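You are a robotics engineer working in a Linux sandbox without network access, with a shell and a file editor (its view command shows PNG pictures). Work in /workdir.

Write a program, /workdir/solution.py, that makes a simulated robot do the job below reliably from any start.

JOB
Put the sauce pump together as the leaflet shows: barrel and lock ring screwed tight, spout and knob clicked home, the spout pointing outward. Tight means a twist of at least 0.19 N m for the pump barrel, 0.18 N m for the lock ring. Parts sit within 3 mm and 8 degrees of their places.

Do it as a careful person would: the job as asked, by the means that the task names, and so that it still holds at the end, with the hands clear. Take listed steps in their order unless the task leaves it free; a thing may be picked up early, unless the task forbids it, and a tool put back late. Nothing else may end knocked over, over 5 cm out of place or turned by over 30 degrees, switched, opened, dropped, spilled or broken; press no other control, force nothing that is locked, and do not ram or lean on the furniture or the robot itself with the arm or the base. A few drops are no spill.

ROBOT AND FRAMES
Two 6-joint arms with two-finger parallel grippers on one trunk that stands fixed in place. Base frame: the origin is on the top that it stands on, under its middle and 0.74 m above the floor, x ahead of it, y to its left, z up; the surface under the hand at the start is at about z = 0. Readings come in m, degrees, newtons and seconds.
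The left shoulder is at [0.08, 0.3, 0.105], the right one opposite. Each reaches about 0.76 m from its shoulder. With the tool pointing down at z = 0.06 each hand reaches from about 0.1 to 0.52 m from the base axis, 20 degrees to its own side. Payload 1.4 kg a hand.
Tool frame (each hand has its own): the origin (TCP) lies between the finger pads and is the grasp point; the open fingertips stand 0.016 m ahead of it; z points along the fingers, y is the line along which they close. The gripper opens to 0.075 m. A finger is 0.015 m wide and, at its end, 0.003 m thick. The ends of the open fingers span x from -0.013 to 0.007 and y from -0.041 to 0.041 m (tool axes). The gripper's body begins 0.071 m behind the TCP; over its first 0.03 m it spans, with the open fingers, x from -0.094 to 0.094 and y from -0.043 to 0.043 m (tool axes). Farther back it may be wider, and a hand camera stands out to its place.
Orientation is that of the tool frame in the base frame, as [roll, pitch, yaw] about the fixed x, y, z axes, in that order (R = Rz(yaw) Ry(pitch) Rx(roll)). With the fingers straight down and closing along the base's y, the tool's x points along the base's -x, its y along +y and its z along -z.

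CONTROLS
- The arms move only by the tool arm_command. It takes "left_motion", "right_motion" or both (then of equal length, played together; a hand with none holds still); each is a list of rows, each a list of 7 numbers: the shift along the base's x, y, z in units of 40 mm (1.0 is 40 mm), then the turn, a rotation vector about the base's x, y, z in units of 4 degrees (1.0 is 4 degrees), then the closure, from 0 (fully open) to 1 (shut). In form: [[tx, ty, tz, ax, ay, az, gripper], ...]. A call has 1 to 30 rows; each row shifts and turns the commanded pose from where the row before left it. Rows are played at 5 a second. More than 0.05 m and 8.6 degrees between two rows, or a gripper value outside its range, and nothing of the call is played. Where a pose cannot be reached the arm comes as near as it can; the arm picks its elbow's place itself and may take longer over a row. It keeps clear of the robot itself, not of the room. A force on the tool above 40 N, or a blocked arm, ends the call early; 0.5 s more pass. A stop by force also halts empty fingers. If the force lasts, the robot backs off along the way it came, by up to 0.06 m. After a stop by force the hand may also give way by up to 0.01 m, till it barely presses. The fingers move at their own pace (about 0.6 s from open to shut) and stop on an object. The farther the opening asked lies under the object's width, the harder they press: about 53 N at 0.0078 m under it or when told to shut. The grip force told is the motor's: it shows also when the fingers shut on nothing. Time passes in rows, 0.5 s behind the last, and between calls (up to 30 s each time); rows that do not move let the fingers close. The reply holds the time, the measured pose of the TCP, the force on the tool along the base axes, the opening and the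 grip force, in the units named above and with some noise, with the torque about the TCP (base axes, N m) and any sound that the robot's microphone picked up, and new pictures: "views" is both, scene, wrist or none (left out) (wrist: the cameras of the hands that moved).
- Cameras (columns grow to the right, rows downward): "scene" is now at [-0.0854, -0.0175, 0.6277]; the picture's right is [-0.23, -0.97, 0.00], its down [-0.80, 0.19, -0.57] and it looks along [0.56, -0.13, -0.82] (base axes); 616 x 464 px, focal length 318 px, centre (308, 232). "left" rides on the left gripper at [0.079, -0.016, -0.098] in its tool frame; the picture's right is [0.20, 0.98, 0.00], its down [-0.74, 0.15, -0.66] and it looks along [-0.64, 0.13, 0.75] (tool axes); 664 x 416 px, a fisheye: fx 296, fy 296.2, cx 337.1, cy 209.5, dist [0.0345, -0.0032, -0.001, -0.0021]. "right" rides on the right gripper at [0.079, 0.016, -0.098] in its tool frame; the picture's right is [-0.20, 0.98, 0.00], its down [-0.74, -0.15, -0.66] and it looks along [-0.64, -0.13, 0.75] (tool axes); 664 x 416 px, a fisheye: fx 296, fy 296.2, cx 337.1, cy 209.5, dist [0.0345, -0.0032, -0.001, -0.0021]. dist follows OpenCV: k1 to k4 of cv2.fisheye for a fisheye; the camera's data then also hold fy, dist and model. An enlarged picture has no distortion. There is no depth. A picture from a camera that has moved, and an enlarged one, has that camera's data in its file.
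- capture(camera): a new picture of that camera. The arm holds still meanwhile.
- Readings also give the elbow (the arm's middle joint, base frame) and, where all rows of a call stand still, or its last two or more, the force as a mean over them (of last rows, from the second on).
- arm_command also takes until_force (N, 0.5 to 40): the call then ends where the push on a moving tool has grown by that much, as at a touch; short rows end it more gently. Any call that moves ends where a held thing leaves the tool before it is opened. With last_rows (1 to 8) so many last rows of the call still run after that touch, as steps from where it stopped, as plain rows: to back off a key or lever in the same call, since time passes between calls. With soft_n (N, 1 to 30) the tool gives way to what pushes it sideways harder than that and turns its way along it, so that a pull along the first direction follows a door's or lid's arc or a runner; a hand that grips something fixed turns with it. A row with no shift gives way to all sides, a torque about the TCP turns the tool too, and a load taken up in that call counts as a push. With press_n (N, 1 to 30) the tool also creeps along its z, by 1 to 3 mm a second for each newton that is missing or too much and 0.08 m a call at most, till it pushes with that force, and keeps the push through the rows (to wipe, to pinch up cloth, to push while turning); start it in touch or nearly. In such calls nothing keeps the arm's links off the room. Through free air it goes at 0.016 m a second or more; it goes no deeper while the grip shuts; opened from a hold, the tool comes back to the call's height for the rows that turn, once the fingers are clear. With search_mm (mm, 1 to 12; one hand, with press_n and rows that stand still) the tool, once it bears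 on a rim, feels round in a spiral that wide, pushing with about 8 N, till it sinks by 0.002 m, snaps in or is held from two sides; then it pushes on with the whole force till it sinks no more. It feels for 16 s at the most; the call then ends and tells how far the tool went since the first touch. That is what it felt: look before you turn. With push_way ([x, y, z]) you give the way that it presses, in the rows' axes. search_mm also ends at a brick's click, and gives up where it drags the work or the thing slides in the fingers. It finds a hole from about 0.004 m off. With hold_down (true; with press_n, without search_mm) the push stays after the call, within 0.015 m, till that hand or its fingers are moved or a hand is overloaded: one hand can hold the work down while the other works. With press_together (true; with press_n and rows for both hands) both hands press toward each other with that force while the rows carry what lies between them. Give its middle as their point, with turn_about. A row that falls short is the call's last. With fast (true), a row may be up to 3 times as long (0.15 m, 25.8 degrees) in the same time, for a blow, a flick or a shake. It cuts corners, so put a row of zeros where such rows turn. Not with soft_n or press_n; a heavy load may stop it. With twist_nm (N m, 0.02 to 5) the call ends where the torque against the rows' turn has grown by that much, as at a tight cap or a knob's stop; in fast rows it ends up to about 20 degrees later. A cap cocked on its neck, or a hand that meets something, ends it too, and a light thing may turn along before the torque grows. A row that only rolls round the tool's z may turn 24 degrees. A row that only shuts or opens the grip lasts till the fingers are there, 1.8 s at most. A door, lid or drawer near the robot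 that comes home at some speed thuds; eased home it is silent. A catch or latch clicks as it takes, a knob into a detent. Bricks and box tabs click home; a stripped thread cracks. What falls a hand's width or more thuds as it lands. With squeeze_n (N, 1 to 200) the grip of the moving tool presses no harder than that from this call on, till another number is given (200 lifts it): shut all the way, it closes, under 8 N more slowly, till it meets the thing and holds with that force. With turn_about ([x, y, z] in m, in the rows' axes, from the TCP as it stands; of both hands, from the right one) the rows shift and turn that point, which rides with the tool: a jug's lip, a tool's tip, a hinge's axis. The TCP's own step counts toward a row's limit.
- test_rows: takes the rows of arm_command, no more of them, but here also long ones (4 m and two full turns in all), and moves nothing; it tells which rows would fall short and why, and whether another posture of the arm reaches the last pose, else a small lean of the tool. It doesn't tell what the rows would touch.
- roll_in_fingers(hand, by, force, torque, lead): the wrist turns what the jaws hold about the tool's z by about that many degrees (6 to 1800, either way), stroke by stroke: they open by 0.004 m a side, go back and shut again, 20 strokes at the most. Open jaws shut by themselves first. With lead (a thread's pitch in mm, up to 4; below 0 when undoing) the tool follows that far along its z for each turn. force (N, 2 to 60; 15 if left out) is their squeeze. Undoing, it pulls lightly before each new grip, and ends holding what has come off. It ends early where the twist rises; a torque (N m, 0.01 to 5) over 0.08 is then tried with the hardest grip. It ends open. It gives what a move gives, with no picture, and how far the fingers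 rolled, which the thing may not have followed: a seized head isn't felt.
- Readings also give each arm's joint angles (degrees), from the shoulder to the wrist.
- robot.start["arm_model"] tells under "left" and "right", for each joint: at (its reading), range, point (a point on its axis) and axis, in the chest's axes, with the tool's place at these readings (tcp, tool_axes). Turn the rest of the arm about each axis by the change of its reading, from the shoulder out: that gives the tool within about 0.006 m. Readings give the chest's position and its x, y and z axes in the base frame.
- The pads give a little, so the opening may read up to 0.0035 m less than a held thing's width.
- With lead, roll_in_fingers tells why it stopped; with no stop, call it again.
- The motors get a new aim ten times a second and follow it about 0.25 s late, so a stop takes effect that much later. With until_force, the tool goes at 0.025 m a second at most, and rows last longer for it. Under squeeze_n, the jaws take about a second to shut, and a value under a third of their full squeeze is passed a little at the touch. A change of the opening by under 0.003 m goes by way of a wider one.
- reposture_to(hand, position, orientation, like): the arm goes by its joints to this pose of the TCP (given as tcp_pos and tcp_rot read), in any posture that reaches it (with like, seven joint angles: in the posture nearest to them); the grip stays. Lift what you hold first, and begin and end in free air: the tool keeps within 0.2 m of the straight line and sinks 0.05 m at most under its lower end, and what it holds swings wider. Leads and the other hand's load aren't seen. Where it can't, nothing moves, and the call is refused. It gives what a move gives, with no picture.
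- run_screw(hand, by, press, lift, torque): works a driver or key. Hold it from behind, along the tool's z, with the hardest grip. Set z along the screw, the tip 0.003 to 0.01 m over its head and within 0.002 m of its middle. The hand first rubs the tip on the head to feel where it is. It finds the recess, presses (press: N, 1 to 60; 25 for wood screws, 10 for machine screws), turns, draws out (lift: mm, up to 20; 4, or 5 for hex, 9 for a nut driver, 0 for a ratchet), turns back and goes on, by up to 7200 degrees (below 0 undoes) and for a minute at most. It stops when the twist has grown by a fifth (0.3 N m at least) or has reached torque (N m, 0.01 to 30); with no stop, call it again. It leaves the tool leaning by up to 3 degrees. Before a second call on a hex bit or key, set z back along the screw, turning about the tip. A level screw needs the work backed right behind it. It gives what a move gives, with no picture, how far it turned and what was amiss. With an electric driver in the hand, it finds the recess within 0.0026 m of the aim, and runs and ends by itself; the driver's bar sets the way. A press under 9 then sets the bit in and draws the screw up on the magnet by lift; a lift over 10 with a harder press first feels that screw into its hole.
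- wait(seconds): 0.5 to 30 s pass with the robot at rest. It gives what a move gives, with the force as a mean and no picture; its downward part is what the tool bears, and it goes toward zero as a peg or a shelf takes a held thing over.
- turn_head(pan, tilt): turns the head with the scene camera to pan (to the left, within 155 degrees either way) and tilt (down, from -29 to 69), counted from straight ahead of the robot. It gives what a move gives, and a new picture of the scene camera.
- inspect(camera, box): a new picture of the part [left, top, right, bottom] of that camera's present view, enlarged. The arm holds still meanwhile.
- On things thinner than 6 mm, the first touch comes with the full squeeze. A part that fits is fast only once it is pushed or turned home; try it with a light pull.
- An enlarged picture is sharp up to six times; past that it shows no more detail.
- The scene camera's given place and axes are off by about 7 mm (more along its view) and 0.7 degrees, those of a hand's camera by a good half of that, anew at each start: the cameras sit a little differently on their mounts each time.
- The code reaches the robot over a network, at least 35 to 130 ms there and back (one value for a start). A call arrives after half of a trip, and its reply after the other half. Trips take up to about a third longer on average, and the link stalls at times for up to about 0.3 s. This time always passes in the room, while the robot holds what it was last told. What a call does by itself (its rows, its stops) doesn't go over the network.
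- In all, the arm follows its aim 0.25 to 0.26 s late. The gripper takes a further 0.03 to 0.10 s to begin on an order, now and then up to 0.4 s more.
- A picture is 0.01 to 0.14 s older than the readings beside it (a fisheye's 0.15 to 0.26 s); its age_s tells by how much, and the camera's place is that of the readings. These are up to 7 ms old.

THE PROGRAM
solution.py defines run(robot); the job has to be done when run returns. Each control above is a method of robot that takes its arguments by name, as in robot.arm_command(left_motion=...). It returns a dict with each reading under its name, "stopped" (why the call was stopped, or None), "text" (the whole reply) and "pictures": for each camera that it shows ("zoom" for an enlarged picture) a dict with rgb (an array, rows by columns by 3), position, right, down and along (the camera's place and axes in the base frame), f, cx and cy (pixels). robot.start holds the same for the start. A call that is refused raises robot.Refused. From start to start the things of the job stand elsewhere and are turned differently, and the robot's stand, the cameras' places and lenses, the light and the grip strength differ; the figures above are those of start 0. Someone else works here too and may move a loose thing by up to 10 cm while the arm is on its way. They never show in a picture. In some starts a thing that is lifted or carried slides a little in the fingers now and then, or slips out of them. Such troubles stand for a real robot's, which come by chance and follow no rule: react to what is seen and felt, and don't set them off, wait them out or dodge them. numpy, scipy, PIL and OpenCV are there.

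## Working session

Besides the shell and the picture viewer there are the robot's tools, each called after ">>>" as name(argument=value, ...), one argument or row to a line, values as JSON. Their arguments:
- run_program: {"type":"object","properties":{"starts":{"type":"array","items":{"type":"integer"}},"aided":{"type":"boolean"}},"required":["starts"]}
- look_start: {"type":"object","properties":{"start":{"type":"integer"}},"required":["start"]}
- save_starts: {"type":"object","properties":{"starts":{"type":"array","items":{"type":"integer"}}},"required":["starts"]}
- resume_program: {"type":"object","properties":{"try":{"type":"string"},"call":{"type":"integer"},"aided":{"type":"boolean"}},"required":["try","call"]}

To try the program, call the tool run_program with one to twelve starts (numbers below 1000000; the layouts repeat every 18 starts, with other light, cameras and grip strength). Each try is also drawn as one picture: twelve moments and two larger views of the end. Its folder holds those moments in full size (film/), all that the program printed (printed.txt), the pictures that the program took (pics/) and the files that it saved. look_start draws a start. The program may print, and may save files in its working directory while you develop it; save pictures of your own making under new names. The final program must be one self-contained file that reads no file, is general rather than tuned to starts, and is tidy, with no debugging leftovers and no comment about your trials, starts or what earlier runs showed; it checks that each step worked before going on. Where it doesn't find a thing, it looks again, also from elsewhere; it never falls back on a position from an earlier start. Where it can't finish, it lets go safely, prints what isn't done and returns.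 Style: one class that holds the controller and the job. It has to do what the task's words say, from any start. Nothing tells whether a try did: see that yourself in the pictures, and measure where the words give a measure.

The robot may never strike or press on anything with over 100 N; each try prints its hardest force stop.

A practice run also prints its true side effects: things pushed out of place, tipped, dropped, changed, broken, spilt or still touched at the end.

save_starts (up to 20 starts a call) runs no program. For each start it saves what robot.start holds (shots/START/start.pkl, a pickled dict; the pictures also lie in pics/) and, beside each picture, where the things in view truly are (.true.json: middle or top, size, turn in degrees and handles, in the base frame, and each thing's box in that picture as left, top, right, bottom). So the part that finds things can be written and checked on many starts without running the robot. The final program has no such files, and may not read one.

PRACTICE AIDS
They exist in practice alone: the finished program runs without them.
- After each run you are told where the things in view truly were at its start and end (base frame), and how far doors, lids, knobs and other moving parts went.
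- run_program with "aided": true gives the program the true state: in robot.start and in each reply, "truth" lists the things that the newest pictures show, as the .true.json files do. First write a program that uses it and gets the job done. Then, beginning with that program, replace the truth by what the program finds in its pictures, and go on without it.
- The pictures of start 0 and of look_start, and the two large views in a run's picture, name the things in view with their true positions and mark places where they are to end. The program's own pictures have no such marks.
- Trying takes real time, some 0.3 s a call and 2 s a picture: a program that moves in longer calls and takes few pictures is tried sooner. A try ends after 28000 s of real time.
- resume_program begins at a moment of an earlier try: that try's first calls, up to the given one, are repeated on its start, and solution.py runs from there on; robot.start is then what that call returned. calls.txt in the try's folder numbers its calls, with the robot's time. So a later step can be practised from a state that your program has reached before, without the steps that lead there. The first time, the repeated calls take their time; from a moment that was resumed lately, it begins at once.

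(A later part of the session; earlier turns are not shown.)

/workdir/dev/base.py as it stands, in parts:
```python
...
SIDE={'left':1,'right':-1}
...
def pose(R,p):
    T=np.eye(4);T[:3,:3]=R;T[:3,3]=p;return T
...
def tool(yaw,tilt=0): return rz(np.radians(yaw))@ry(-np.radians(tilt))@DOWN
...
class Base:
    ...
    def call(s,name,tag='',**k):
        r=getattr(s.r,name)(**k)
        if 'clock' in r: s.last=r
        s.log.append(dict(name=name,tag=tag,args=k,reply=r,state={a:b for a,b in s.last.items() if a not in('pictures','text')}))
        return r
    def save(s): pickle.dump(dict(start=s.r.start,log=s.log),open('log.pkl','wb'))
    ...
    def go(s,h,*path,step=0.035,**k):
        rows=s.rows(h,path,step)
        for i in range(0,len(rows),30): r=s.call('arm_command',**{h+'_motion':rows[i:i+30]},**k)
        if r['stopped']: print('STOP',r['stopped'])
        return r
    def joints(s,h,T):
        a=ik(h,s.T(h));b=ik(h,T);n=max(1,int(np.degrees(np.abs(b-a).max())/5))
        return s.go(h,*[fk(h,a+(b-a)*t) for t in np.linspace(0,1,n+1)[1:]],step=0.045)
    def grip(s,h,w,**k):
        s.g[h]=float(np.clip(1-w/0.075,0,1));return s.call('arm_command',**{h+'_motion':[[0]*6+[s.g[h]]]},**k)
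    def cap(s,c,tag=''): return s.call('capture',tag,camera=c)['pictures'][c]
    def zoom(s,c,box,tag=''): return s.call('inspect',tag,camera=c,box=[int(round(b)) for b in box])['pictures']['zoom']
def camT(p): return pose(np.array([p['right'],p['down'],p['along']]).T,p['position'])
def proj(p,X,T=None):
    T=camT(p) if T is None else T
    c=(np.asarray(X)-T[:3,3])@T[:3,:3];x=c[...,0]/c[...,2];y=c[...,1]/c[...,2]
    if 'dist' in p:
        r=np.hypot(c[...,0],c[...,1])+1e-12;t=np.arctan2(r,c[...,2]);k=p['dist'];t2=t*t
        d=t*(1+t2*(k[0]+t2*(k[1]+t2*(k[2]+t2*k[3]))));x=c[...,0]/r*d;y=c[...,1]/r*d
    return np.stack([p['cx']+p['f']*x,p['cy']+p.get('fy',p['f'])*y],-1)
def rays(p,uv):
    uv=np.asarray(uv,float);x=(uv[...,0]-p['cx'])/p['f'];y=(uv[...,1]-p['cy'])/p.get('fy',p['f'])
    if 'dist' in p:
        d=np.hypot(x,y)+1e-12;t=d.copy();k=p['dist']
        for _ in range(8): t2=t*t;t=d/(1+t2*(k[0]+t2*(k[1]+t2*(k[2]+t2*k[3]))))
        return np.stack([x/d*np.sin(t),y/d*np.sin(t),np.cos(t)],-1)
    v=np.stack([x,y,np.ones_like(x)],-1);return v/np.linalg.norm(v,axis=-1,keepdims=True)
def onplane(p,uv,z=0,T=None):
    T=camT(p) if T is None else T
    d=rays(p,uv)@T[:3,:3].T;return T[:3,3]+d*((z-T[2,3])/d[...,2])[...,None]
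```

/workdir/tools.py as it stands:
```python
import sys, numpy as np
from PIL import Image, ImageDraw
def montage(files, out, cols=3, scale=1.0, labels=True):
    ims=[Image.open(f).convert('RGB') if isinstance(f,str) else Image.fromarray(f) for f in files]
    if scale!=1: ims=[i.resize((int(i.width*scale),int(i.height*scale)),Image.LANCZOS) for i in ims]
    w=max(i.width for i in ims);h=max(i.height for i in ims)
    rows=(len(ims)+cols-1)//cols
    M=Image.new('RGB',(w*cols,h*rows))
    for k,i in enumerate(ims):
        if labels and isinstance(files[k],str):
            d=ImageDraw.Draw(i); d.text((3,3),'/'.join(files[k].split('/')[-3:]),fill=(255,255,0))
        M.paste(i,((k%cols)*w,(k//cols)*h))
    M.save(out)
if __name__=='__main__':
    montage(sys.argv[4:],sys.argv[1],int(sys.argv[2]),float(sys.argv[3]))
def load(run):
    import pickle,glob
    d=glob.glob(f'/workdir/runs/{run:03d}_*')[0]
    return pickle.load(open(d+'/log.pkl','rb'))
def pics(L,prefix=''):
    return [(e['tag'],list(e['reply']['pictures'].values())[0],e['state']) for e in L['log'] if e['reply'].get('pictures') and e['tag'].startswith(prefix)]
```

View /workdir/tmp/a.png

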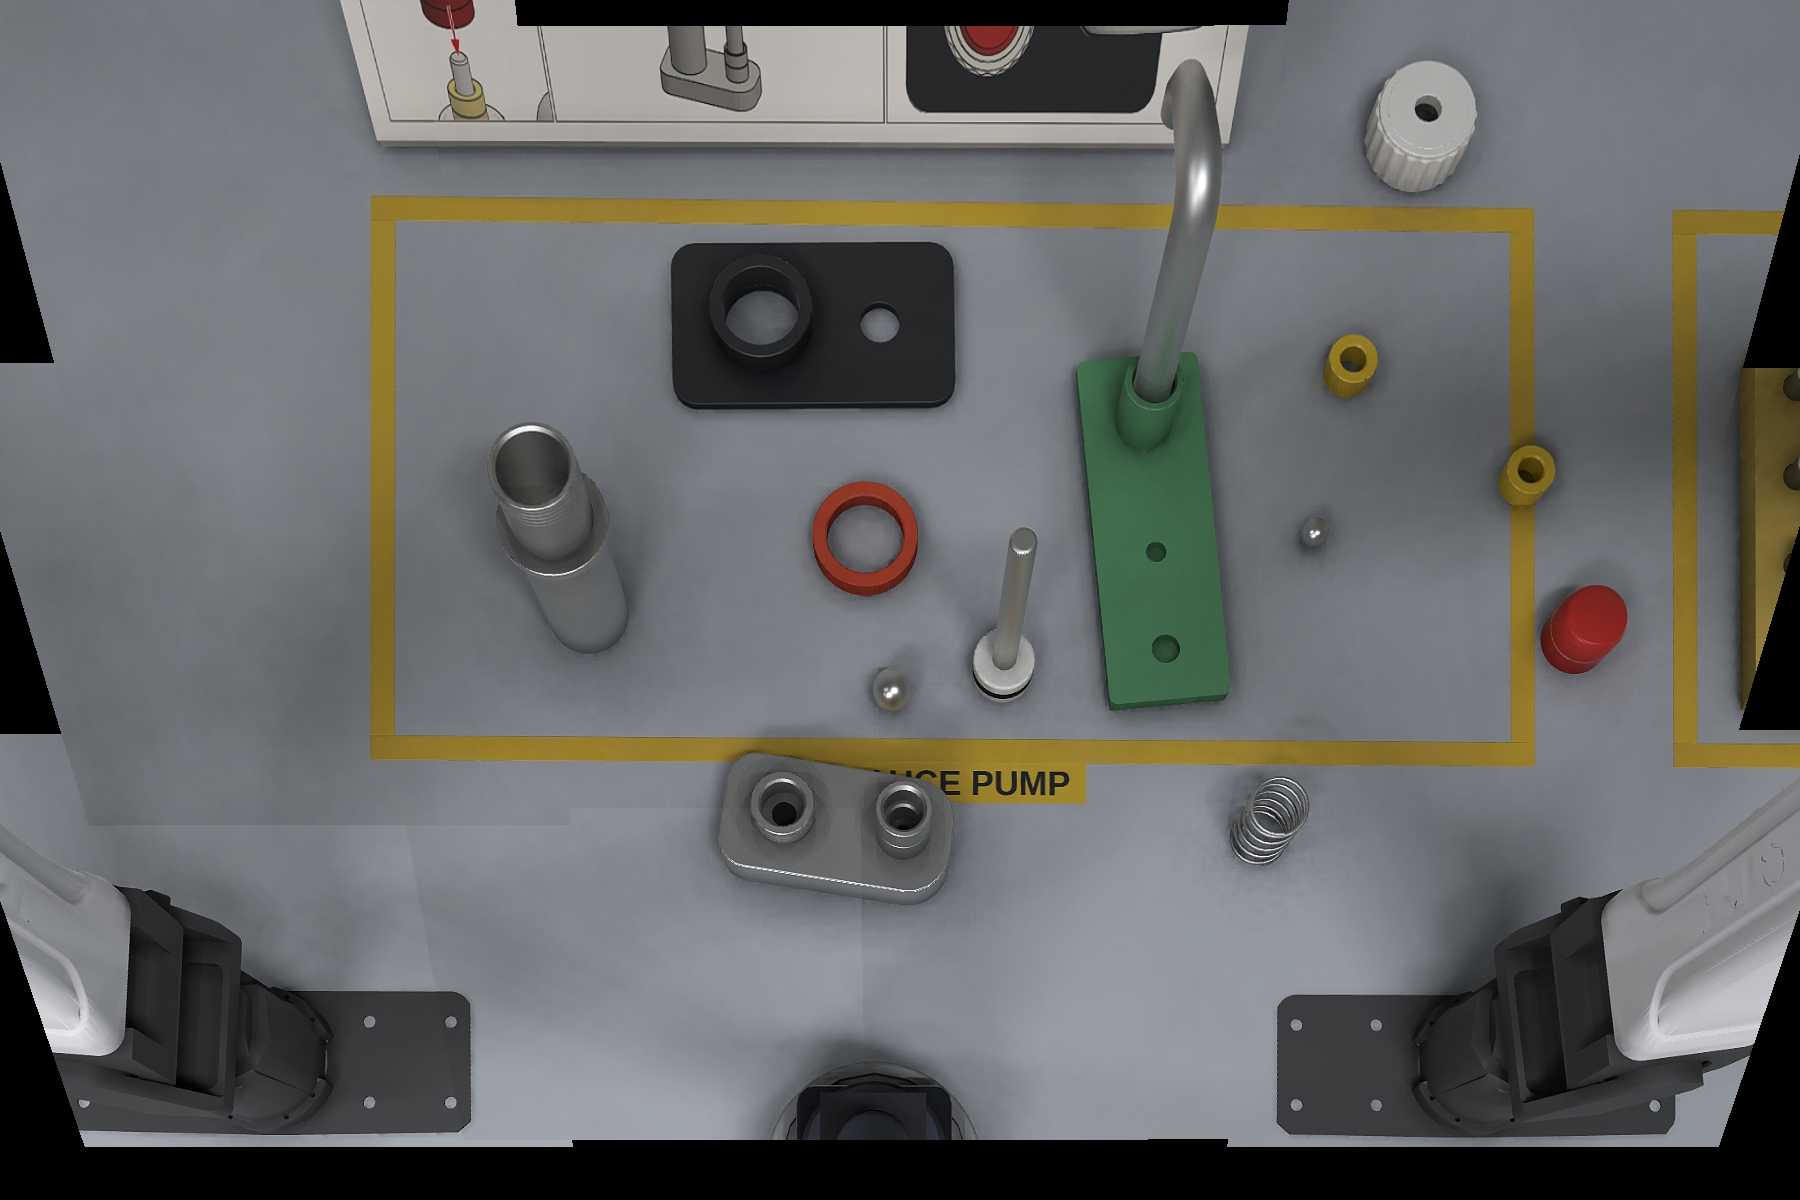

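```bash
cd /workdir; cat > dev/study2.py <<'EOF'
import sys;sys.path[:0]=['/workdir','/workdir/dev']
from tools import *; from base import *
from scipy.optimize import least_squares
def sample(img,uv):
    sh=uv.shape[:-1];u=(uv.reshape(-1,2)-0.5).astype(np.float32);n=len(u);pad=(-n)%1000
    u=np.vstack([u,np.zeros((pad,2),np.float32)]).reshape(-1,1000,2)
    o=cv2.remap(img,u[...,0],u[...,1],cv2.INTER_LINEAR,borderMode=cv2.BORDER_CONSTANT,borderValue=np.nan)
    return o.reshape(-1,*img.shape[2:])[:n].reshape(*sh,*img.shape[2:])
def yellow(rgb):
    g=rgb.astype(np.float32);return (np.minimum(g[...,0],g[...,1]*1.25)-g[...,2])/(g.sum(-1)/3+15)
def delta(x): return pose(vr(x[3:6]),x[:3])
def rect_pts(r,n=(40,20),half=0.006):
    cx,cy,yaw,L,W=r;P=[];D=[];N=[]
    for s in(-1,1):
        t=np.linspace(-1,1,n[0])*(L/2-0.015);P.append(np.c_[np.full(n[0],s*W/2),t]);D.append(np.tile([0,1.],(n[0],1)))
        t=np.linspace(-1,1,n[1])*(W/2-0.015);P.append(np.c_[t,np.full(n[1],s*L/2)]);D.append(np.tile([1.,0],(n[1],1)))
    P=np.vstack(P);D=np.vstack(D);R=rz(yaw)
    return np.c_[P,np.zeros(len(P))]@R.T+[cx,cy,0],np.c_[D,np.zeros(len(P))]@R.T
def tape_obs(p,T,r,reach=0.012):
    """tape centre-line points measured in picture p"""
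    P,D=rect_pts(r);N=np.cross(D,[0,0,1]);s=np.arange(-0.008-reach,0.008+reach,0.0004)
    X=P[:,None]+s[None,:,None]*N[:,None];uv=proj(p,X,T);Y=sample(yellow(p['rgb']),uv);G=sample(p['rgb'].astype(np.float32).mean(-1),uv)
    front=((P-T[:3,3])@T[:3,2])>0.03;idx=[];Q=[];NN=[];Wd=[]
    for i in np.nonzero(front&np.isfinite(Y).all(1))[0]:
        y=Y[i];hi=np.percentile(y,85);lo=np.percentile(y,15)
        if hi-lo<0.4 or G[i].min()<0.55*np.median(G[i]):continue
        m=y>(hi+lo)/2;e=np.nonzero(m[1:]!=m[:-1])[0]
        if len(e)!=2 or m[0]:continue
        f=e+((hi+lo)/2-y[e])/(y[e+1]-y[e]);ss=s[0]+f*0.0004
        if not 0.009<ss[1]-ss[0]<0.015:continue
        c=P[i]+ss.mean()*N[i];q=proj(p,c,T);t=proj(p,c+D[i]*1e-3,T)-q;t/=np.linalg.norm(t)
        idx.append(i);Q.append(q);NN.append([-t[1],t[0]]);Wd.append(ss[1]-ss[0])
    return np.array(idx,int),np.array(Q).reshape(-1,2),np.array(NN).reshape(-1,2),np.array(Wd)
def line_res(p,T,P,D,Q):
    d=rays(p,Q)@T[:3,:3].T;n=np.cross(P-T[:3,3],D);n/=np.linalg.norm(n,axis=1,keepdims=True)
    return (n*d).sum(1)
HOLES=np.array([[x,s*y,0.0] for s in(1,-1) for y in(0.21,0.25) for x in(0.04,0.08)])
def scene_cal(tiles,r0):
    obs=[]
    for p in tiles:
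        g=p['rgb'].mean(-1);n,lab,st,ce=cv2.connectedComponentsWithStats((g>100).astype(np.uint8))
        for k in range(1,n):
            if 20<st[k,4]<400:
                X=onplane(p,ce[k]+0.5);d=np.linalg.norm(HOLES-X,axis=1)
                if d.min()<0.019: obs.append((p,d.argmin(),ce[k]+0.5))
    x=np.r_[np.zeros(6),r0];T0=camT(tiles[0])
    for it in range(3):
        T=T0@delta(x);tp=[(p,*tape_obs(p,T,x[6:])) for p in tiles]
        def res(x):
            T=T0@delta(x);P,D=rect_pts(x[6:])
            return np.concatenate([(proj(p,HOLES[i],T)-q)*2 for p,i,q in obs]+[line_res(p,T,P[i],D[i],Q)*p['f'] for p,i,Q,_,_ in tp if len(i)])
        o=least_squares(res,x,loss='soft_l1',f_scale=0.3,x_scale=1e-3);x=o.x
    print(len(obs),'holes',o.fun[:2*len(obs)].std()/2,'tape',len(o.fun),o.fun[2*len(obs):].std(),'w',np.concatenate([t[4] for t in tp]).mean(),x[:3]*1000,np.degrees(x[3:6]),x[6:])
    return delta(x),x[6:]
def hand_fit(p,Tt,r):
    Y=cv2.GaussianBlur(np.clip(yellow(p['rgb'])-0.15,0,0.5),(0,0),3);P,D=rect_pts(r);C=inv(Tt)@camT(p)
    g=np.radians(np.arange(-7.5,7.6,1.5));W=np.array(np.meshgrid(g,g,g)).reshape(3,-1).T
    loc=(P-Tt[:3,3])@Tt[:3,:3];X=np.einsum('kji,nj->kni',vr(W),loc)
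    sc=np.nan_to_num(sample(Y,proj(p,X,C))).sum(1)-20*(W**2).sum(1);x=np.r_[0,0,0,W[sc.argmax()]]
    for it in range(5):
        i,Q,_,_=tape_obs(p,Tt@delta(x)@C,r,0.014 if it<3 else 0.006)
        if len(i)<10: return None
        res=lambda x:np.r_[line_res(p,Tt@delta(x)@C,P[i],D[i],Q)*296,x[:3]/0.03,x[3:]/0.3]
        o=least_squares(res,x,loss='soft_l1',f_scale=0.3,x_scale=1e-3);x=o.x
    cov=np.linalg.inv(o.jac.T@o.jac)*0.25**2
    return x,np.sqrt(np.diag(cov)),o.fun[:-6].std(),i,Q
if __name__=='__main__':
    L=load(4);tiles=[p for t,p,s in pics(L,'tile')]
    E,r=scene_cal(tiles,[0.359,-0.026,0,0.57,0.268])
    out=[]
    for t,p,s in pics(L,'cal'):
        h='left' if np.linalg.norm(np.array(s['left_tcp_pos'])-p['position'])<0.135 else 'right'
        Tt=pose(Rot.from_euler('xyz',s[h+'_tcp_rot'],degrees=True).as_matrix(),s[h+'_tcp_pos'])
        f=hand_fit(p,Tt,r)
        if f is None: continue
        x,sd,e,i,Q=f;out.append((h,Tt,p,x,sd,i,Q,s))
        with np.printoptions(precision=1,floatmode='fixed'): print(h[0],np.degrees(ik(h,Tt)).round(),x[:3]*1000,np.degrees(x[3:]),'sd',(sd[:3].max()*1000).round(1),np.degrees(sd[3:].max()).round(2),len(i),round(e,2))
    pickle.dump((E,r,out),open('tmp/cal4.pkl','wb'))
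EOF
python3 dev/study2.py
```

```text
11 holes 0.053825846694280956 tape 132 0.23974410775381885 w 0.01194980123164725 [ 5.5021 10.4399 -0.8692] [ 0.1909  0.5607 -0.3286] [ 0.3498 -0.04   -0.0001  0.5677  0.2679]
r [ 70.0  17.0  71.0  77.0   2.0 -40.0] [19.3  1.6 -1.8] [-2.6  2.6 -3.4] sd 1.1 0.15 46 0.04
r [ 65.0  -8.0 107.0  56.0  -0.0  -1.0] [16.8 -6.2 -1.9] [-0.2  3.7 -3.5] sd 1.7 0.23 46 0.13
r [ 13.0 -27.0 111.0  81.0   0.0   0.0] [ 8.1  0.6 -2.3] [-1.1  2.7 -2.9] sd 0.6 0.08 79 0.1
r [ 68.0 -28.0 118.0  77.0   4.0 -64.0] [ 3.5 -2.9  3.5] [-2.8  1.2 -3.4] sd 6.7 0.95 29 0.18
r [ 63.0 -11.0 105.0  61.0   0.0  -1.0] [ 0.9  1.7 -0.1] [-0.8  3.9 -3.2] sd 7.1 0.96 35 0.09
r [48.0  3.0 96.0 82.0  0.0 72.0] [ 1.5 -5.9 -3.1] [ 2.9  1.6 -3.1] sd 0.6 0.06 61 0.06
r [ 19.0 -10.0  97.0  78.0   2.0 -38.0] [ 6.8 -0.4 -3.5] [-3.1  1.9 -3.0] sd 5.7 1.38 65 0.1
r [ 76.0  -4.0 100.0  60.0   2.0 -39.0] [21.7  3.4 -1.7] [-2.6  2.7 -3.6] sd 1.4 0.17 45 0.07
r [ 42.0 -11.0 100.0  77.0  -2.0  69.0] [ 3.1 -6.6 -2.3] [ 2.9  1.8 -3.1] sd 1.0 0.11 66 0.11
r [ 73.0 -36.0 116.0  76.0   8.0 -61.0] [ 4.3 -2.5  4.7] [-3.1  1.1 -3.8] sd 7.2 0.9 33 0.12
r [ 52.0 -28.0 119.0  75.0   0.0  -1.0] [13.8 -5.7 -3.0] [-0.5  3.1 -3.3] sd 3.2 0.34 48 0.07
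r [ 21.0 -24.0 116.0  63.0  -0.0   0.0] [10.0 -2.4 -0.7] [-1.0  2.9 -3.0] sd 0.5 0.08 63 0.09
r [  8.0 -28.0 115.0  79.0  -4.0  65.0] [ 6.7 -1.7 -1.6] [ 2.0  2.5 -3.0] sd 1.2 0.22 46 0.05
r [59.0  8.0 86.0 86.0 -0.0  0.0] [11.8 -6.9 -5.0] [-0.3  3.3 -2.9] sd 0.9 0.12 60 0.06
r [ 17.0 -19.0 106.0  68.0   0.0   0.0] [ 9.8 -1.2 -0.7] [-1.0  2.9 -3.0] sd 0.5 0.08 68 0.08
r [ 73.0  -2.0  95.0  62.0   2.0 -39.0] [20.9  3.2 -1.5] [-2.5  2.6 -3.5] sd 1.3 0.17 44 0.03
r [ 10.0 -14.0 108.0  71.0  -2.0  37.0] [ 8.1 -0.6 -3.3] [ 0.9  3.2 -3.1] sd 1.8 0.32 55 0.03
r [-3.0 -8.0 96.0 76.0 -2.0 38.0] [ 8.8  0.2 -3.6] [ 0.6  3.2 -2.8] sd 5.3 1.12 39 0.06
r [ 51.0 -28.0 109.0  74.0   0.0   0.0] [13.7 -5.6 -2.8] [-0.4  3.3 -3.1] sd 2.0 0.22 65 0.1
r [ 61.0 -12.0 106.0  61.0   3.0 -38.0] [ 1.5 -2.3  3.6] [-2.7  2.3 -3.3] sd 7.3 1.35 35 0.05
r [49.0 -3.0 94.0 74.0 -2.0 71.0] [ 2.4 -8.0 -2.0] [ 3.2  1.7 -3.2] sd 0.5 0.06 70 0.1
r [ 39.0 -30.0 113.0  82.0  -3.0  34.0] [ 7.4 -6.1 -3.1] [ 1.2  2.9 -3.1] sd 0.6 0.07 71 0.13
r [ 58.0  11.0  84.0  85.0  -0.0 -72.0] [16.0  4.8 -2.9] [-3.0  0.4 -2.8] sd 0.7 0.13 47 0.04
r [  6.0 -26.0 116.0  75.0  -0.0  -0.0] [ 7.2  2.7 -3.9] [-1.3  3.0 -3.0] sd 2.4 0.39 70 0.07
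l [-63.0 -18.0 105.0  77.0  -2.0  36.0] [-0.5 -4.3 -1.7] [-0.3 -0.4 -1.1] sd 5.6 0.76 57 0.06
l [-17.0 -26.0 114.0  78.0   3.0 -34.0] [-1.8 -1.3  1.1] [ 0.6 -1.1 -0.8] sd 4.8 0.72 60 0.05
l [-32.0 -39.0 124.0  71.0  -6.0  32.0] [-3.3 -3.3 -0.8] [-0.6 -1.0 -1.1] sd 1.2 0.22 72 0.14
l [-44.0   7.0  84.0  64.0   2.0 -40.0] [-1.4 -2.8  0.2] [-0.1 -0.7 -0.9] sd 1.0 0.12 65 0.08
l [-59.0  -1.0 101.0  56.0   3.0 -40.0] [-0.1 -3.4  2.1] [-0.1 -0.6 -0.6] sd 0.5 0.05 77 0.11
l [-60.0 -33.0 118.0  72.0  -7.0  64.0] [-2.7 -2.4 -3.7] [-0.3 -0.4 -1.2] sd 6.9 1.07 56 0.04
l [-49.0  12.0  81.0  62.0  -4.0  74.0] [-6.4 -3.4  0.0] [-0.6 -0.1 -0.7] sd 1.1 0.2 39 0.09
l [-68.0  14.0  79.0  72.0  -1.0  40.0] [-6.4 -5.3  3.1] [-0.6 -0.1 -0.8] sd 1.2 0.12 48 0.09
l [-20.0  -9.0 106.0  58.0   0.0   0.0] [-1.9 -2.5 -2.2] [-0.1 -1.0 -0.9] sd 6.2 1.26 54 0.07
l [-40.0   4.0  85.0  76.0   0.0  -0.0] [-2.1 -5.0  0.1] [-0.3 -0.8 -0.8] sd 0.7 0.09 71 0.08
l [-51.0   4.0  90.0  71.0  -2.0  72.0] [-5.2 -2.9  0.8] [-0.7 -0.1 -1.1] sd 0.9 0.13 55 0.06
l [-24.0  -0.0  94.0  62.0  -3.0  40.0] [-4.6 -1.8 -1.0] [-0.1 -0.6 -0.9] sd 6.1 1.46 38 0.15
l [-23.0 -16.0 102.0  78.0  -2.0  37.0] [-2.8 -3.2 -0.7] [-0.6 -1.0 -1.1] sd 1.1 0.25 78 0.05
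l [-34.0   7.0  85.0  73.0  -1.0  40.0] [-0.2  0.0 -1.3] [-0.1 -0.4 -1.2] sd 7.4 1.55 59 0.05
l [-67.0   7.0  91.0  82.0  -0.0  71.0] [-6.0 -2.4  2.1] [-0.6 -0.0 -1.1] sd 4.0 0.32 39 0.06
l [-35.0 -11.0 105.0  72.0   2.0 -37.0] [-1.3 -3.4 -0.5] [ 0.3 -0.7 -0.7] sd 0.6 0.09 66 0.05
l [-43.0   5.0  89.0  71.0   2.0 -40.0] [-1.6 -3.1  0.5] [ 0.1 -0.7 -0.9] sd 0.5 0.06 73 0.12
l [-39.0  -0.0  95.0  70.0   2.0 -39.0] [-1.4 -2.7 -0.0] [ 0.2 -0.7 -0.9] sd 0.6 0.1 70 0.14
l [-68.0  24.0  62.0  78.0   0.0  -0.0] [-2.5 -5.2  4.0] [-0.5 -0.3 -0.9] sd 1.4 0.21 51 0.09
l [-48.0  -6.0 103.0  69.0   2.0 -38.0] [-0.6 -3.9  0.8] [ 0.1 -0.8 -0.7] sd 0.5 0.05 87 0.19
l [-42.0   1.0  98.0  81.0   0.0  -0.0] [-2.7 -4.3  1.5] [-0.3 -1.0 -1.0] sd 0.5 0.09 77 0.09
l [-54.0  -5.0  99.0  71.0  -0.0   0.0] [-2.1 -5.3  1.8] [-0.4 -0.7 -0.8] sd 0.4 0.07 74 0.2
l [-37.0   3.0  88.0  64.0  -0.0  -0.0] [-2.0 -4.5 -0.8] [-0.4 -0.8 -0.7] sd 0.9 0.11 76 0.08
l [-30.0  20.0  68.0  76.0  -1.0  40.0] [-2.1 -2.8 -0.4] [-0.5 -0.7 -0.9] sd 2.4 0.44 45 0.07
```

```bash
cd /workdir; cat > dev/study3.py <<'EOF'
import sys;sys.path[:0]=['/workdir','/workdir/dev']
from study2 import *
E,r,out=pickle.load(open(sys.argv[1] if len(sys.argv)>1 else 'tmp/cal4.pkl','rb'))
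P,D=rect_pts(r)
AX=[2,1,1,1,0,2]
def grav(h,a):
    T,F=fk(h,a,True);pts=[(1,(F[1][:3,3]+F[2][:3,3])/2,1.2),(2,(F[2][:3,3]+F[3][:3,3])/2,1.0),(3,F[4][:3,3],0.45),(5,(F[5]@[0.01,0,0.07,1])[:3],1.0)]
    return np.array([sum(np.cross(c-F[j][:3,3],[0,0,-9.8*m])@F[j][:3,AX[j]] for k,c,m in pts if k>=j) for j in range(6)])
def camfix(p,Tt): return inv(Tt)@camT(p)
for h in SIDE:
    O=[o for o in out if o[0]==h and o[4][3:].max()<np.radians(1.6)]
    A=[ik(h,o[1]) for o in O];G=[grav(h,a) for a in A]
    Cs=[camfix(o[2],o[1]) for o in O];C0=pose(Rot.from_matrix([c[:3,:3] for c in Cs]).mean().as_matrix(),np.mean([c[:3,3] for c in Cs],0))
    A=[ik(h,camT(o[2])@inv(C0)) for o in O]
    dirs=[np.sign(A[k]-A[k-1]) for k in range(len(A))]
    print(h,'cam spread',np.std([c[:3,3] for c in Cs],0)*1000, 'G range',np.ptp(G,axis=0),np.mean(G,0))
    for name,use in [('off+cam',range(12)),('+sag',range(18)),('+base',range(24)),('+sag+play',[*range(18),*range(24,30)]),('+sag+gain',[*range(18),*range(30,36)]),('all',range(36))]:
        use=list(use)
        def cam(z,k):
            x=np.zeros(36);x[use]=z
            return delta(x[18:24])@fk(h,A[k]+x[:6]+x[12:18]*G[k]+x[24:30]*dirs[k]+x[30:36]*(A[k]-np.mean(A,0)))@C0@delta(x[6:12])
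        sd=np.r_[[0.05]*6,[0.005]*3,[0.01]*3,[0.01]*6,[0.005]*3,[0.005]*3,[0.01]*6,[0.02]*6][use]
        res=lambda z:np.concatenate([line_res(o[2],cam(z,k),P[o[5]],D[o[5]],o[6])*296 for k,o in enumerate(O)]+[z/sd*0.3])
        o=least_squares(res,np.zeros(len(use)),loss='soft_l1',f_scale=0.5,x_scale=1e-3);x=np.zeros(36);x[use]=o.x
        with np.printoptions(precision=2): print(' ',name,'rms',o.fun[:-len(use)].std().round(2),'off',np.degrees(x[:6]),'cam',x[6:9]*1e3,np.degrees(x[9:12]),'\n      sag',np.degrees(x[12:18]),'base',x[18:21]*1e3,np.degrees(x[21:24]),'play',np.degrees(x[24:30]),'gain',x[30:]*100)
        if name=='+sag':
            for k,oo in enumerate(O):
                if oo[4][:3].max()<0.0012:
                    d=inv(cam(o.x,k)@inv(C0))@oo[1]@delta(oo[3])
                    with np.printoptions(precision=2): print('        ',np.degrees(A[k]).round(),d[:3,3]*1e3,np.degrees(rv(d[:3,:3])))
EOF
python3 dev/study3.py
```

```text
left cam spread [0.5969 0.2921 0.2167] G range [0.     8.0306 0.7545 0.7906 0.2369 0.0701] [ 0.      4.8432  5.1378  0.4305  0.0208 -0.0045]
  off+cam rms 0.77 off [-0.14  1.17 -1.1   0.14  0.2  -1.21] cam [-1.59  0.36 -1.81] [-0.58  0.04  0.04] 
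      sag [0. 0. 0. 0. 0. 0.] base [0. 0. 0.] [0. 0. 0.] play [0. 0. 0. 0. 0. 0.] gain [0. 0. 0. 0. 0. 0.]
  +sag rms 0.69 off [-0.03  0.04  2.48 -1.41  0.25 -0.99] cam [-1.63  3.56 -3.69] [-0.52  0.05  0.05] 
      sag [-0.    0.06 -0.32  0.21 -0.58  4.48] base [0. 0. 0.] [0. 0. 0.] play [0. 0. 0. 0. 0. 0.] gain [0. 0. 0. 0. 0. 0.]
         [-32. -39. 124.  71.  -6.  31.] [-0.09 -0.87  1.48] [-0.34 -0.02  0.  ]
         [-44.   7.  84.  64.   2. -40.] [-0.41  0.16 -0.11] [-0.27 -0.34 -0.1 ]
         [-59.  -1. 101.  56.   3. -40.] [ 0.97 -0.32  2.9 ] [-0.37 -0.17  0.25]
         [-50.  12.  81.  62.  -4.  74.] [-2.49 -1.92 -0.78] [-0.4   0.55  0.47]
         [-40.   4.  85.  76.   0.  -0.] [ 1.05 -1.9  -0.26] [-0.41 -0.27  0.15]
         [-51.   4.  90.  71.  -2.  72.] [-1.67 -2.3   0.49] [-0.43  0.59 -0.04]
         [-23. -16. 102.  78.  -2.  37.] [ 1.   -1.4   0.24] [-0.43 -0.16 -0.04]
         [-35. -11. 105.  71.   2. -37.] [ 0.37 -0.16  0.28] [-0.05 -0.17  0.17]
         [-43.   5.  90.  71.   2. -40.] [-0.02  0.22  0.42] [-0.07 -0.31 -0.07]
         [-39.  -0.  96.  70.   2. -39.] [0.26 0.78 0.1 ] [-0.01 -0.26 -0.  ]
         [-48.  -7. 103.  69.   2. -38.] [ 0.94 -0.49  1.27] [-0.19 -0.28  0.23]
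         [-42.   1.  98.  81.   0.  -0.] [ 1.37 -1.11  1.18] [-0.3  -0.38 -0.05]
         [-54.  -5.  99.  71.  -0.   0.] [ 1.2  -2.27  2.25] [-0.49 -0.03  0.23]
         [-37.   3.  88.  64.  -0.  -0.] [ 0.15 -1.61 -0.96] [-0.5 -0.2  0.2]
  +base rms 0.33 off [ 0.04 -0.45  2.13 -1.77  0.45 -0.94] cam [-1.54  0.46  3.39] [-0.03  0.07  0.06] 
      sag [ 0.    0.07 -0.18  0.63  0.82  5.9 ] base [-1.15  1.77  1.85] [ 0.17 -0.8   0.03] play [0. 0. 0. 0. 0. 0.] gain [0. 0. 0. 0. 0. 0.]
  +sag+play rms 0.65 off [-0.05 -0.14  3.34 -1.93  0.24 -1.01] cam [-1.92  4.99 -5.02] [-0.42  0.09  0.1 ] 
      sag [-0.    0.09 -0.4   0.34 -0.46  5.14] base [0. 0. 0.] [0. 0. 0.] play [ 0.04 -0.06  0.01  0.04 -0.01 -0.01] gain [0. 0. 0. 0. 0. 0.]
  +sag+gain rms 0.55 off [-0.    1.58 -1.61  1.09  0.27 -1.01] cam [-2.37 -3.16  4.4 ] [-0.48  0.07  0.09] 
      sag [-0.   -0.3   0.04  0.11 -1.75 -5.81] base [0. 0. 0.] [0. 0. 0.] play [0. 0. 0. 0. 0. 0.] gain [ 0.81  5.57  0.55 -1.75 -4.21 -0.55]
  all rms 0.28 off [ 0.08  0.11  0.69 -0.78  0.46 -0.94] cam [-1.38  0.92  2.8 ] [0.   0.06 0.05] 
      sag [ 0.   -0.   -0.1   0.3   1.73 -0.68] base [-1.15  1.49 -2.83] [ 0.17 -0.86  0.03] play [-0.04 -0.03 -0.    0.01 -0.01  0.  ] gain [ 0.2   0.45 -0.41 -0.88  2.16 -0.33]
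right cam spread [0.5187 0.6377 0.2179] G range [0.     6.8934 0.7901 0.7592 0.2988 0.0658] [ 0.      3.3288  5.0918  0.4236 -0.0043  0.0026]
  off+cam rms 1.99 off [-1.6   4.23 -2.56  2.54 -1.41 -3.79] cam [  4.91   0.6  -15.7 ] [-0.12 -0.25 -0.67] 
      sag [0. 0. 0. 0. 0. 0.] base [0. 0. 0.] [0. 0. 0.] play [0. 0. 0. 0. 0. 0.] gain [0. 0. 0. 0. 0. 0.]
  +sag rms 1.65 off [-1.29  6.8  -8.28  5.04 -1.1  -3.5 ] cam [  4.72  -7.13 -12.86] [-1.12 -0.05 -0.41] 
      sag [-0.   -0.24  0.52 -0.27 -4.87 -2.66] base [0. 0. 0.] [0. 0. 0.] play [0. 0. 0. 0. 0. 0.] gain [0. 0. 0. 0. 0. 0.]
         [ 70.  17.  71.  77.   2. -40.] [ 4.64  2.88 -1.66] [ 0.08  0.67 -0.73]
         [ 13. -27. 111.  81.  -0.  -0.] [ 3.   -1.95 12.18] [-0.5  -1.86 -0.46]
         [48.  2. 96. 82.  0. 72.] [ -4.26 -14.74   6.55] [-1.55 -0.51 -0.68]
         [ 42. -11. 100.  77.  -3.  69.] [ -2.65 -16.29   4.99] [-1.7  -0.54 -0.91]
         [ 20. -24. 116.  63.  -0.   0.] [ 3.84 -3.65  7.65] [-0.7  -1.7  -0.49]
         [  8. -28. 115.  79.  -4.  64.] [ -0.69 -12.11  12.52] [-2.69 -0.4  -0.95]
         [59.  8. 86. 86. -0.  0.] [ 6.15 -7.72  4.33] [ 0.46 -0.2  -0.45]
         [ 17. -20. 106.  68.   0.  -0.] [ 3.85 -2.    6.01] [-0.72 -1.51 -0.48]
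         [49. -3. 94. 74. -2. 70.] [ -3.12 -16.54   2.64] [-1.36 -0.36 -0.96]
         [ 39. -30. 113.  82.  -3.  33.] [  2.15 -14.2   13.24] [-1.1  -1.46 -0.91]
         [ 58.  11.  84.  85.  -0. -72.] [0.73 5.15 1.91] [ 1.1   0.87 -0.34]
  +base rms 0.38 off [-0.29  0.87  0.55  2.45 -1.49 -2.94] cam [  2.46   0.2  -10.03] [-0.02 -0.16 -0.4 ] 
      sag [0.   0.02 0.02 0.32 0.99 3.53] base [14.6  -0.75 -3.84] [ 0.24 -1.33  0.12] play [0. 0. 0. 0. 0. 0.] gain [0. 0. 0. 0. 0. 0.]
  +sag+play rms 1.47 off [-1.31  6.3  -7.74  4.34 -1.02 -3.32] cam [  5.23  -3.57 -13.03] [-0.75 -0.01 -0.37] 
      sag [-0.   -0.24  0.6  -0.17 -4.21 -5.33] base [0. 0. 0.] [0. 0. 0.] play [-0.29  0.06  0.03  0.13 -0.17  0.07] gain [0. 0. 0. 0. 0. 0.]
  +sag+gain rms 1.29 off [-1.04 -3.2  12.36  2.   -1.09 -3.  ] cam [  4.99   3.29 -20.31] [-0.9  -0.14 -0.49] 
      sag [ -0.     2.65  -2.91   0.17  -3.3  -11.34] base [0. 0. 0.] [0. 0. 0.] play [0. 0. 0. 0. 0. 0.] gain [ -1.71 -38.15  -0.38  -3.43   4.57  -0.2 ]
  all rms 0.28 off [-0.2   0.29  0.09  2.43 -1.4  -2.84] cam [ 2.43 -3.48 -4.26] [ 0.12 -0.15 -0.39] 
      sag [ 0.   -0.12  0.22  0.88  0.73 -0.23] base [15.74 -0.34  2.09] [ 0.2  -1.18  0.13] play [-0.11 -0.01  0.02 -0.   -0.01  0.  ] gain [ 0.59  3.43  0.53  0.82 -3.32 -0.24]
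```

```bash
cd /workdir
cat > solution.py <<'EOF'
import sys; sys.path.insert(0,'/workdir/dev')
from base import *
import time
def run(robot):
    b=Base(robot)
    for h in SIDE:
        T=b.T(h); b.go(h,pose(tool(0,20),T[:3,3]+[-0.03,0,0.09]))
    b.joints('left',pose(tool(-70,50),[0.25,0.12,0.26]))
    for yaw in (0,75):
        b.joints('right',pose(tool(yaw,0),[0.28,-0.14,0.155]));b.call('arm_command',right_motion=[[0]*7])
        p=b.cap('left','full')
        T=b.T('right')
        for lo,hi in (([-.11,-.07,-.2],[.11,.07,.03]),([-.04,-.05,-.06],[.03,.05,.03])):
            uv=proj(p,[(T@[x,y,z,1])[:3] for x in(lo[0],hi[0]) for y in (lo[1],hi[1]) for z in(lo[2],hi[2])])
            b.zoom('left',np.clip([*uv.min(0),*uv.max(0)],0,[664,416,664,416]),'G')
    b.joints('right',pose(tool(0,0),[0.28,-0.24,0.155]))
    p=b.cap('right','full')
    for w in (0.075,0.02):
        b.grip('right',w);b.call('arm_command',right_motion=[[0]*6+[b.g['right']]]);T=b.T('right');p=b.cap('right','full');print(b.last['right_width'])
        for s in(-1,1):
            uv=proj(p,(T@[-0.003,s*w/2,0.005,1])[:3]);b.zoom('right',[*(uv-45),*(uv+45)],'G')
    b.save()
EOF
```

```text
(no output)
```

>>> run_program(
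  starts=[0],
)

```text
start 0: the program ran to its end; ended at 22 s after 25 calls; force stops 0; side effects: none; picture: runs/006_start0/film.png
truly, at the start (base frame, m): valve foot middle [0.172, 0.018, 0.022], turned -99.0 degrees; large ball middle [0.241, -0.008, 0.01], turned -103.0 degrees; small ball middle [0.322, -0.217, 0.007], turned 2.0 degrees; return spring middle [0.173, -0.191, 0.018], turned -171.0 degrees; plunger middle [0.254, -0.063, 0.05], turned -151.0 degrees; lid gasket middle [0.319, 0.005, 0.004], turned 174.0 degrees; pump lid middle [0.426, 0.031, 0.007], turned -89.0 degrees; portion collar middle [0.406, -0.236, 0.005], turned -87.0 degrees; portion collar middle [0.352, -0.323, 0.005], turned 129.0 degrees; pump barrel middle [0.283, 0.142, 0.05], turned 43.0 degrees; spout tube middle [0.403, -0.129, 0.068], turned 6.0 degrees; lock ring middle [0.521, -0.269, 0.009], turned 26.0 degrees; plunger knob middle [0.273, -0.35, 0.012], turned 17.0 degrees; jet strainer middle [0.391, -0.453, 0.016], turned 90.0 degrees; jet strainer middle [0.347, -0.453, 0.016], turned 90.0 degrees; jet strainer middle [0.303, -0.453, 0.016], turned 90.0 degrees
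truly, at the end (base frame, m): valve foot middle [0.172, 0.018, 0.022], turned -99.0 degrees; large ball middle [0.241, -0.008, 0.01], turned -103.0 degrees; small ball middle [0.322, -0.217, 0.007], turned 2.0 degrees; return spring middle [0.173, -0.191, 0.018], turned -171.0 degrees; plunger middle [0.254, -0.063, 0.05], turned -151.0 degrees; lid gasket middle [0.319, 0.005, 0.004], turned 174.0 degrees; pump lid middle [0.426, 0.031, 0.007], turned -89.0 degrees; portion collar middle [0.406, -0.236, 0.005], turned -87.0 degrees; portion collar middle [0.352, -0.323, 0.005], turned 129.0 degrees; pump barrel middle [0.283, 0.142, 0.05], turned 43.0 degrees; spout tube middle [0.403, -0.129, 0.068], turned 6.0 degrees; lock ring middle [0.521, -0.269, 0.009], turned 26.0 degrees; plunger knob middle [0.273, -0.35, 0.012], turned 17.0 degrees; drying block middle [0.323, -0.137, 0.017], turned -84.0 degrees; jet strainer middle [0.259, -0.453, 0.016], turned 90.0 degrees; jet strainer middle [0.303, -0.453, 0.016], turned 90.0 degrees
0.0751
0.0198
```

```bash
cd /workdir; rm -f tmp/a.png; python3 - <<'EOF'
from tools import *
L=load(6);P=pics(L,'G')
montage([p['rgb'] for t,p,s in P],'tmp/a.png',4,0.7)
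EOF
```

```text
(no output)
```

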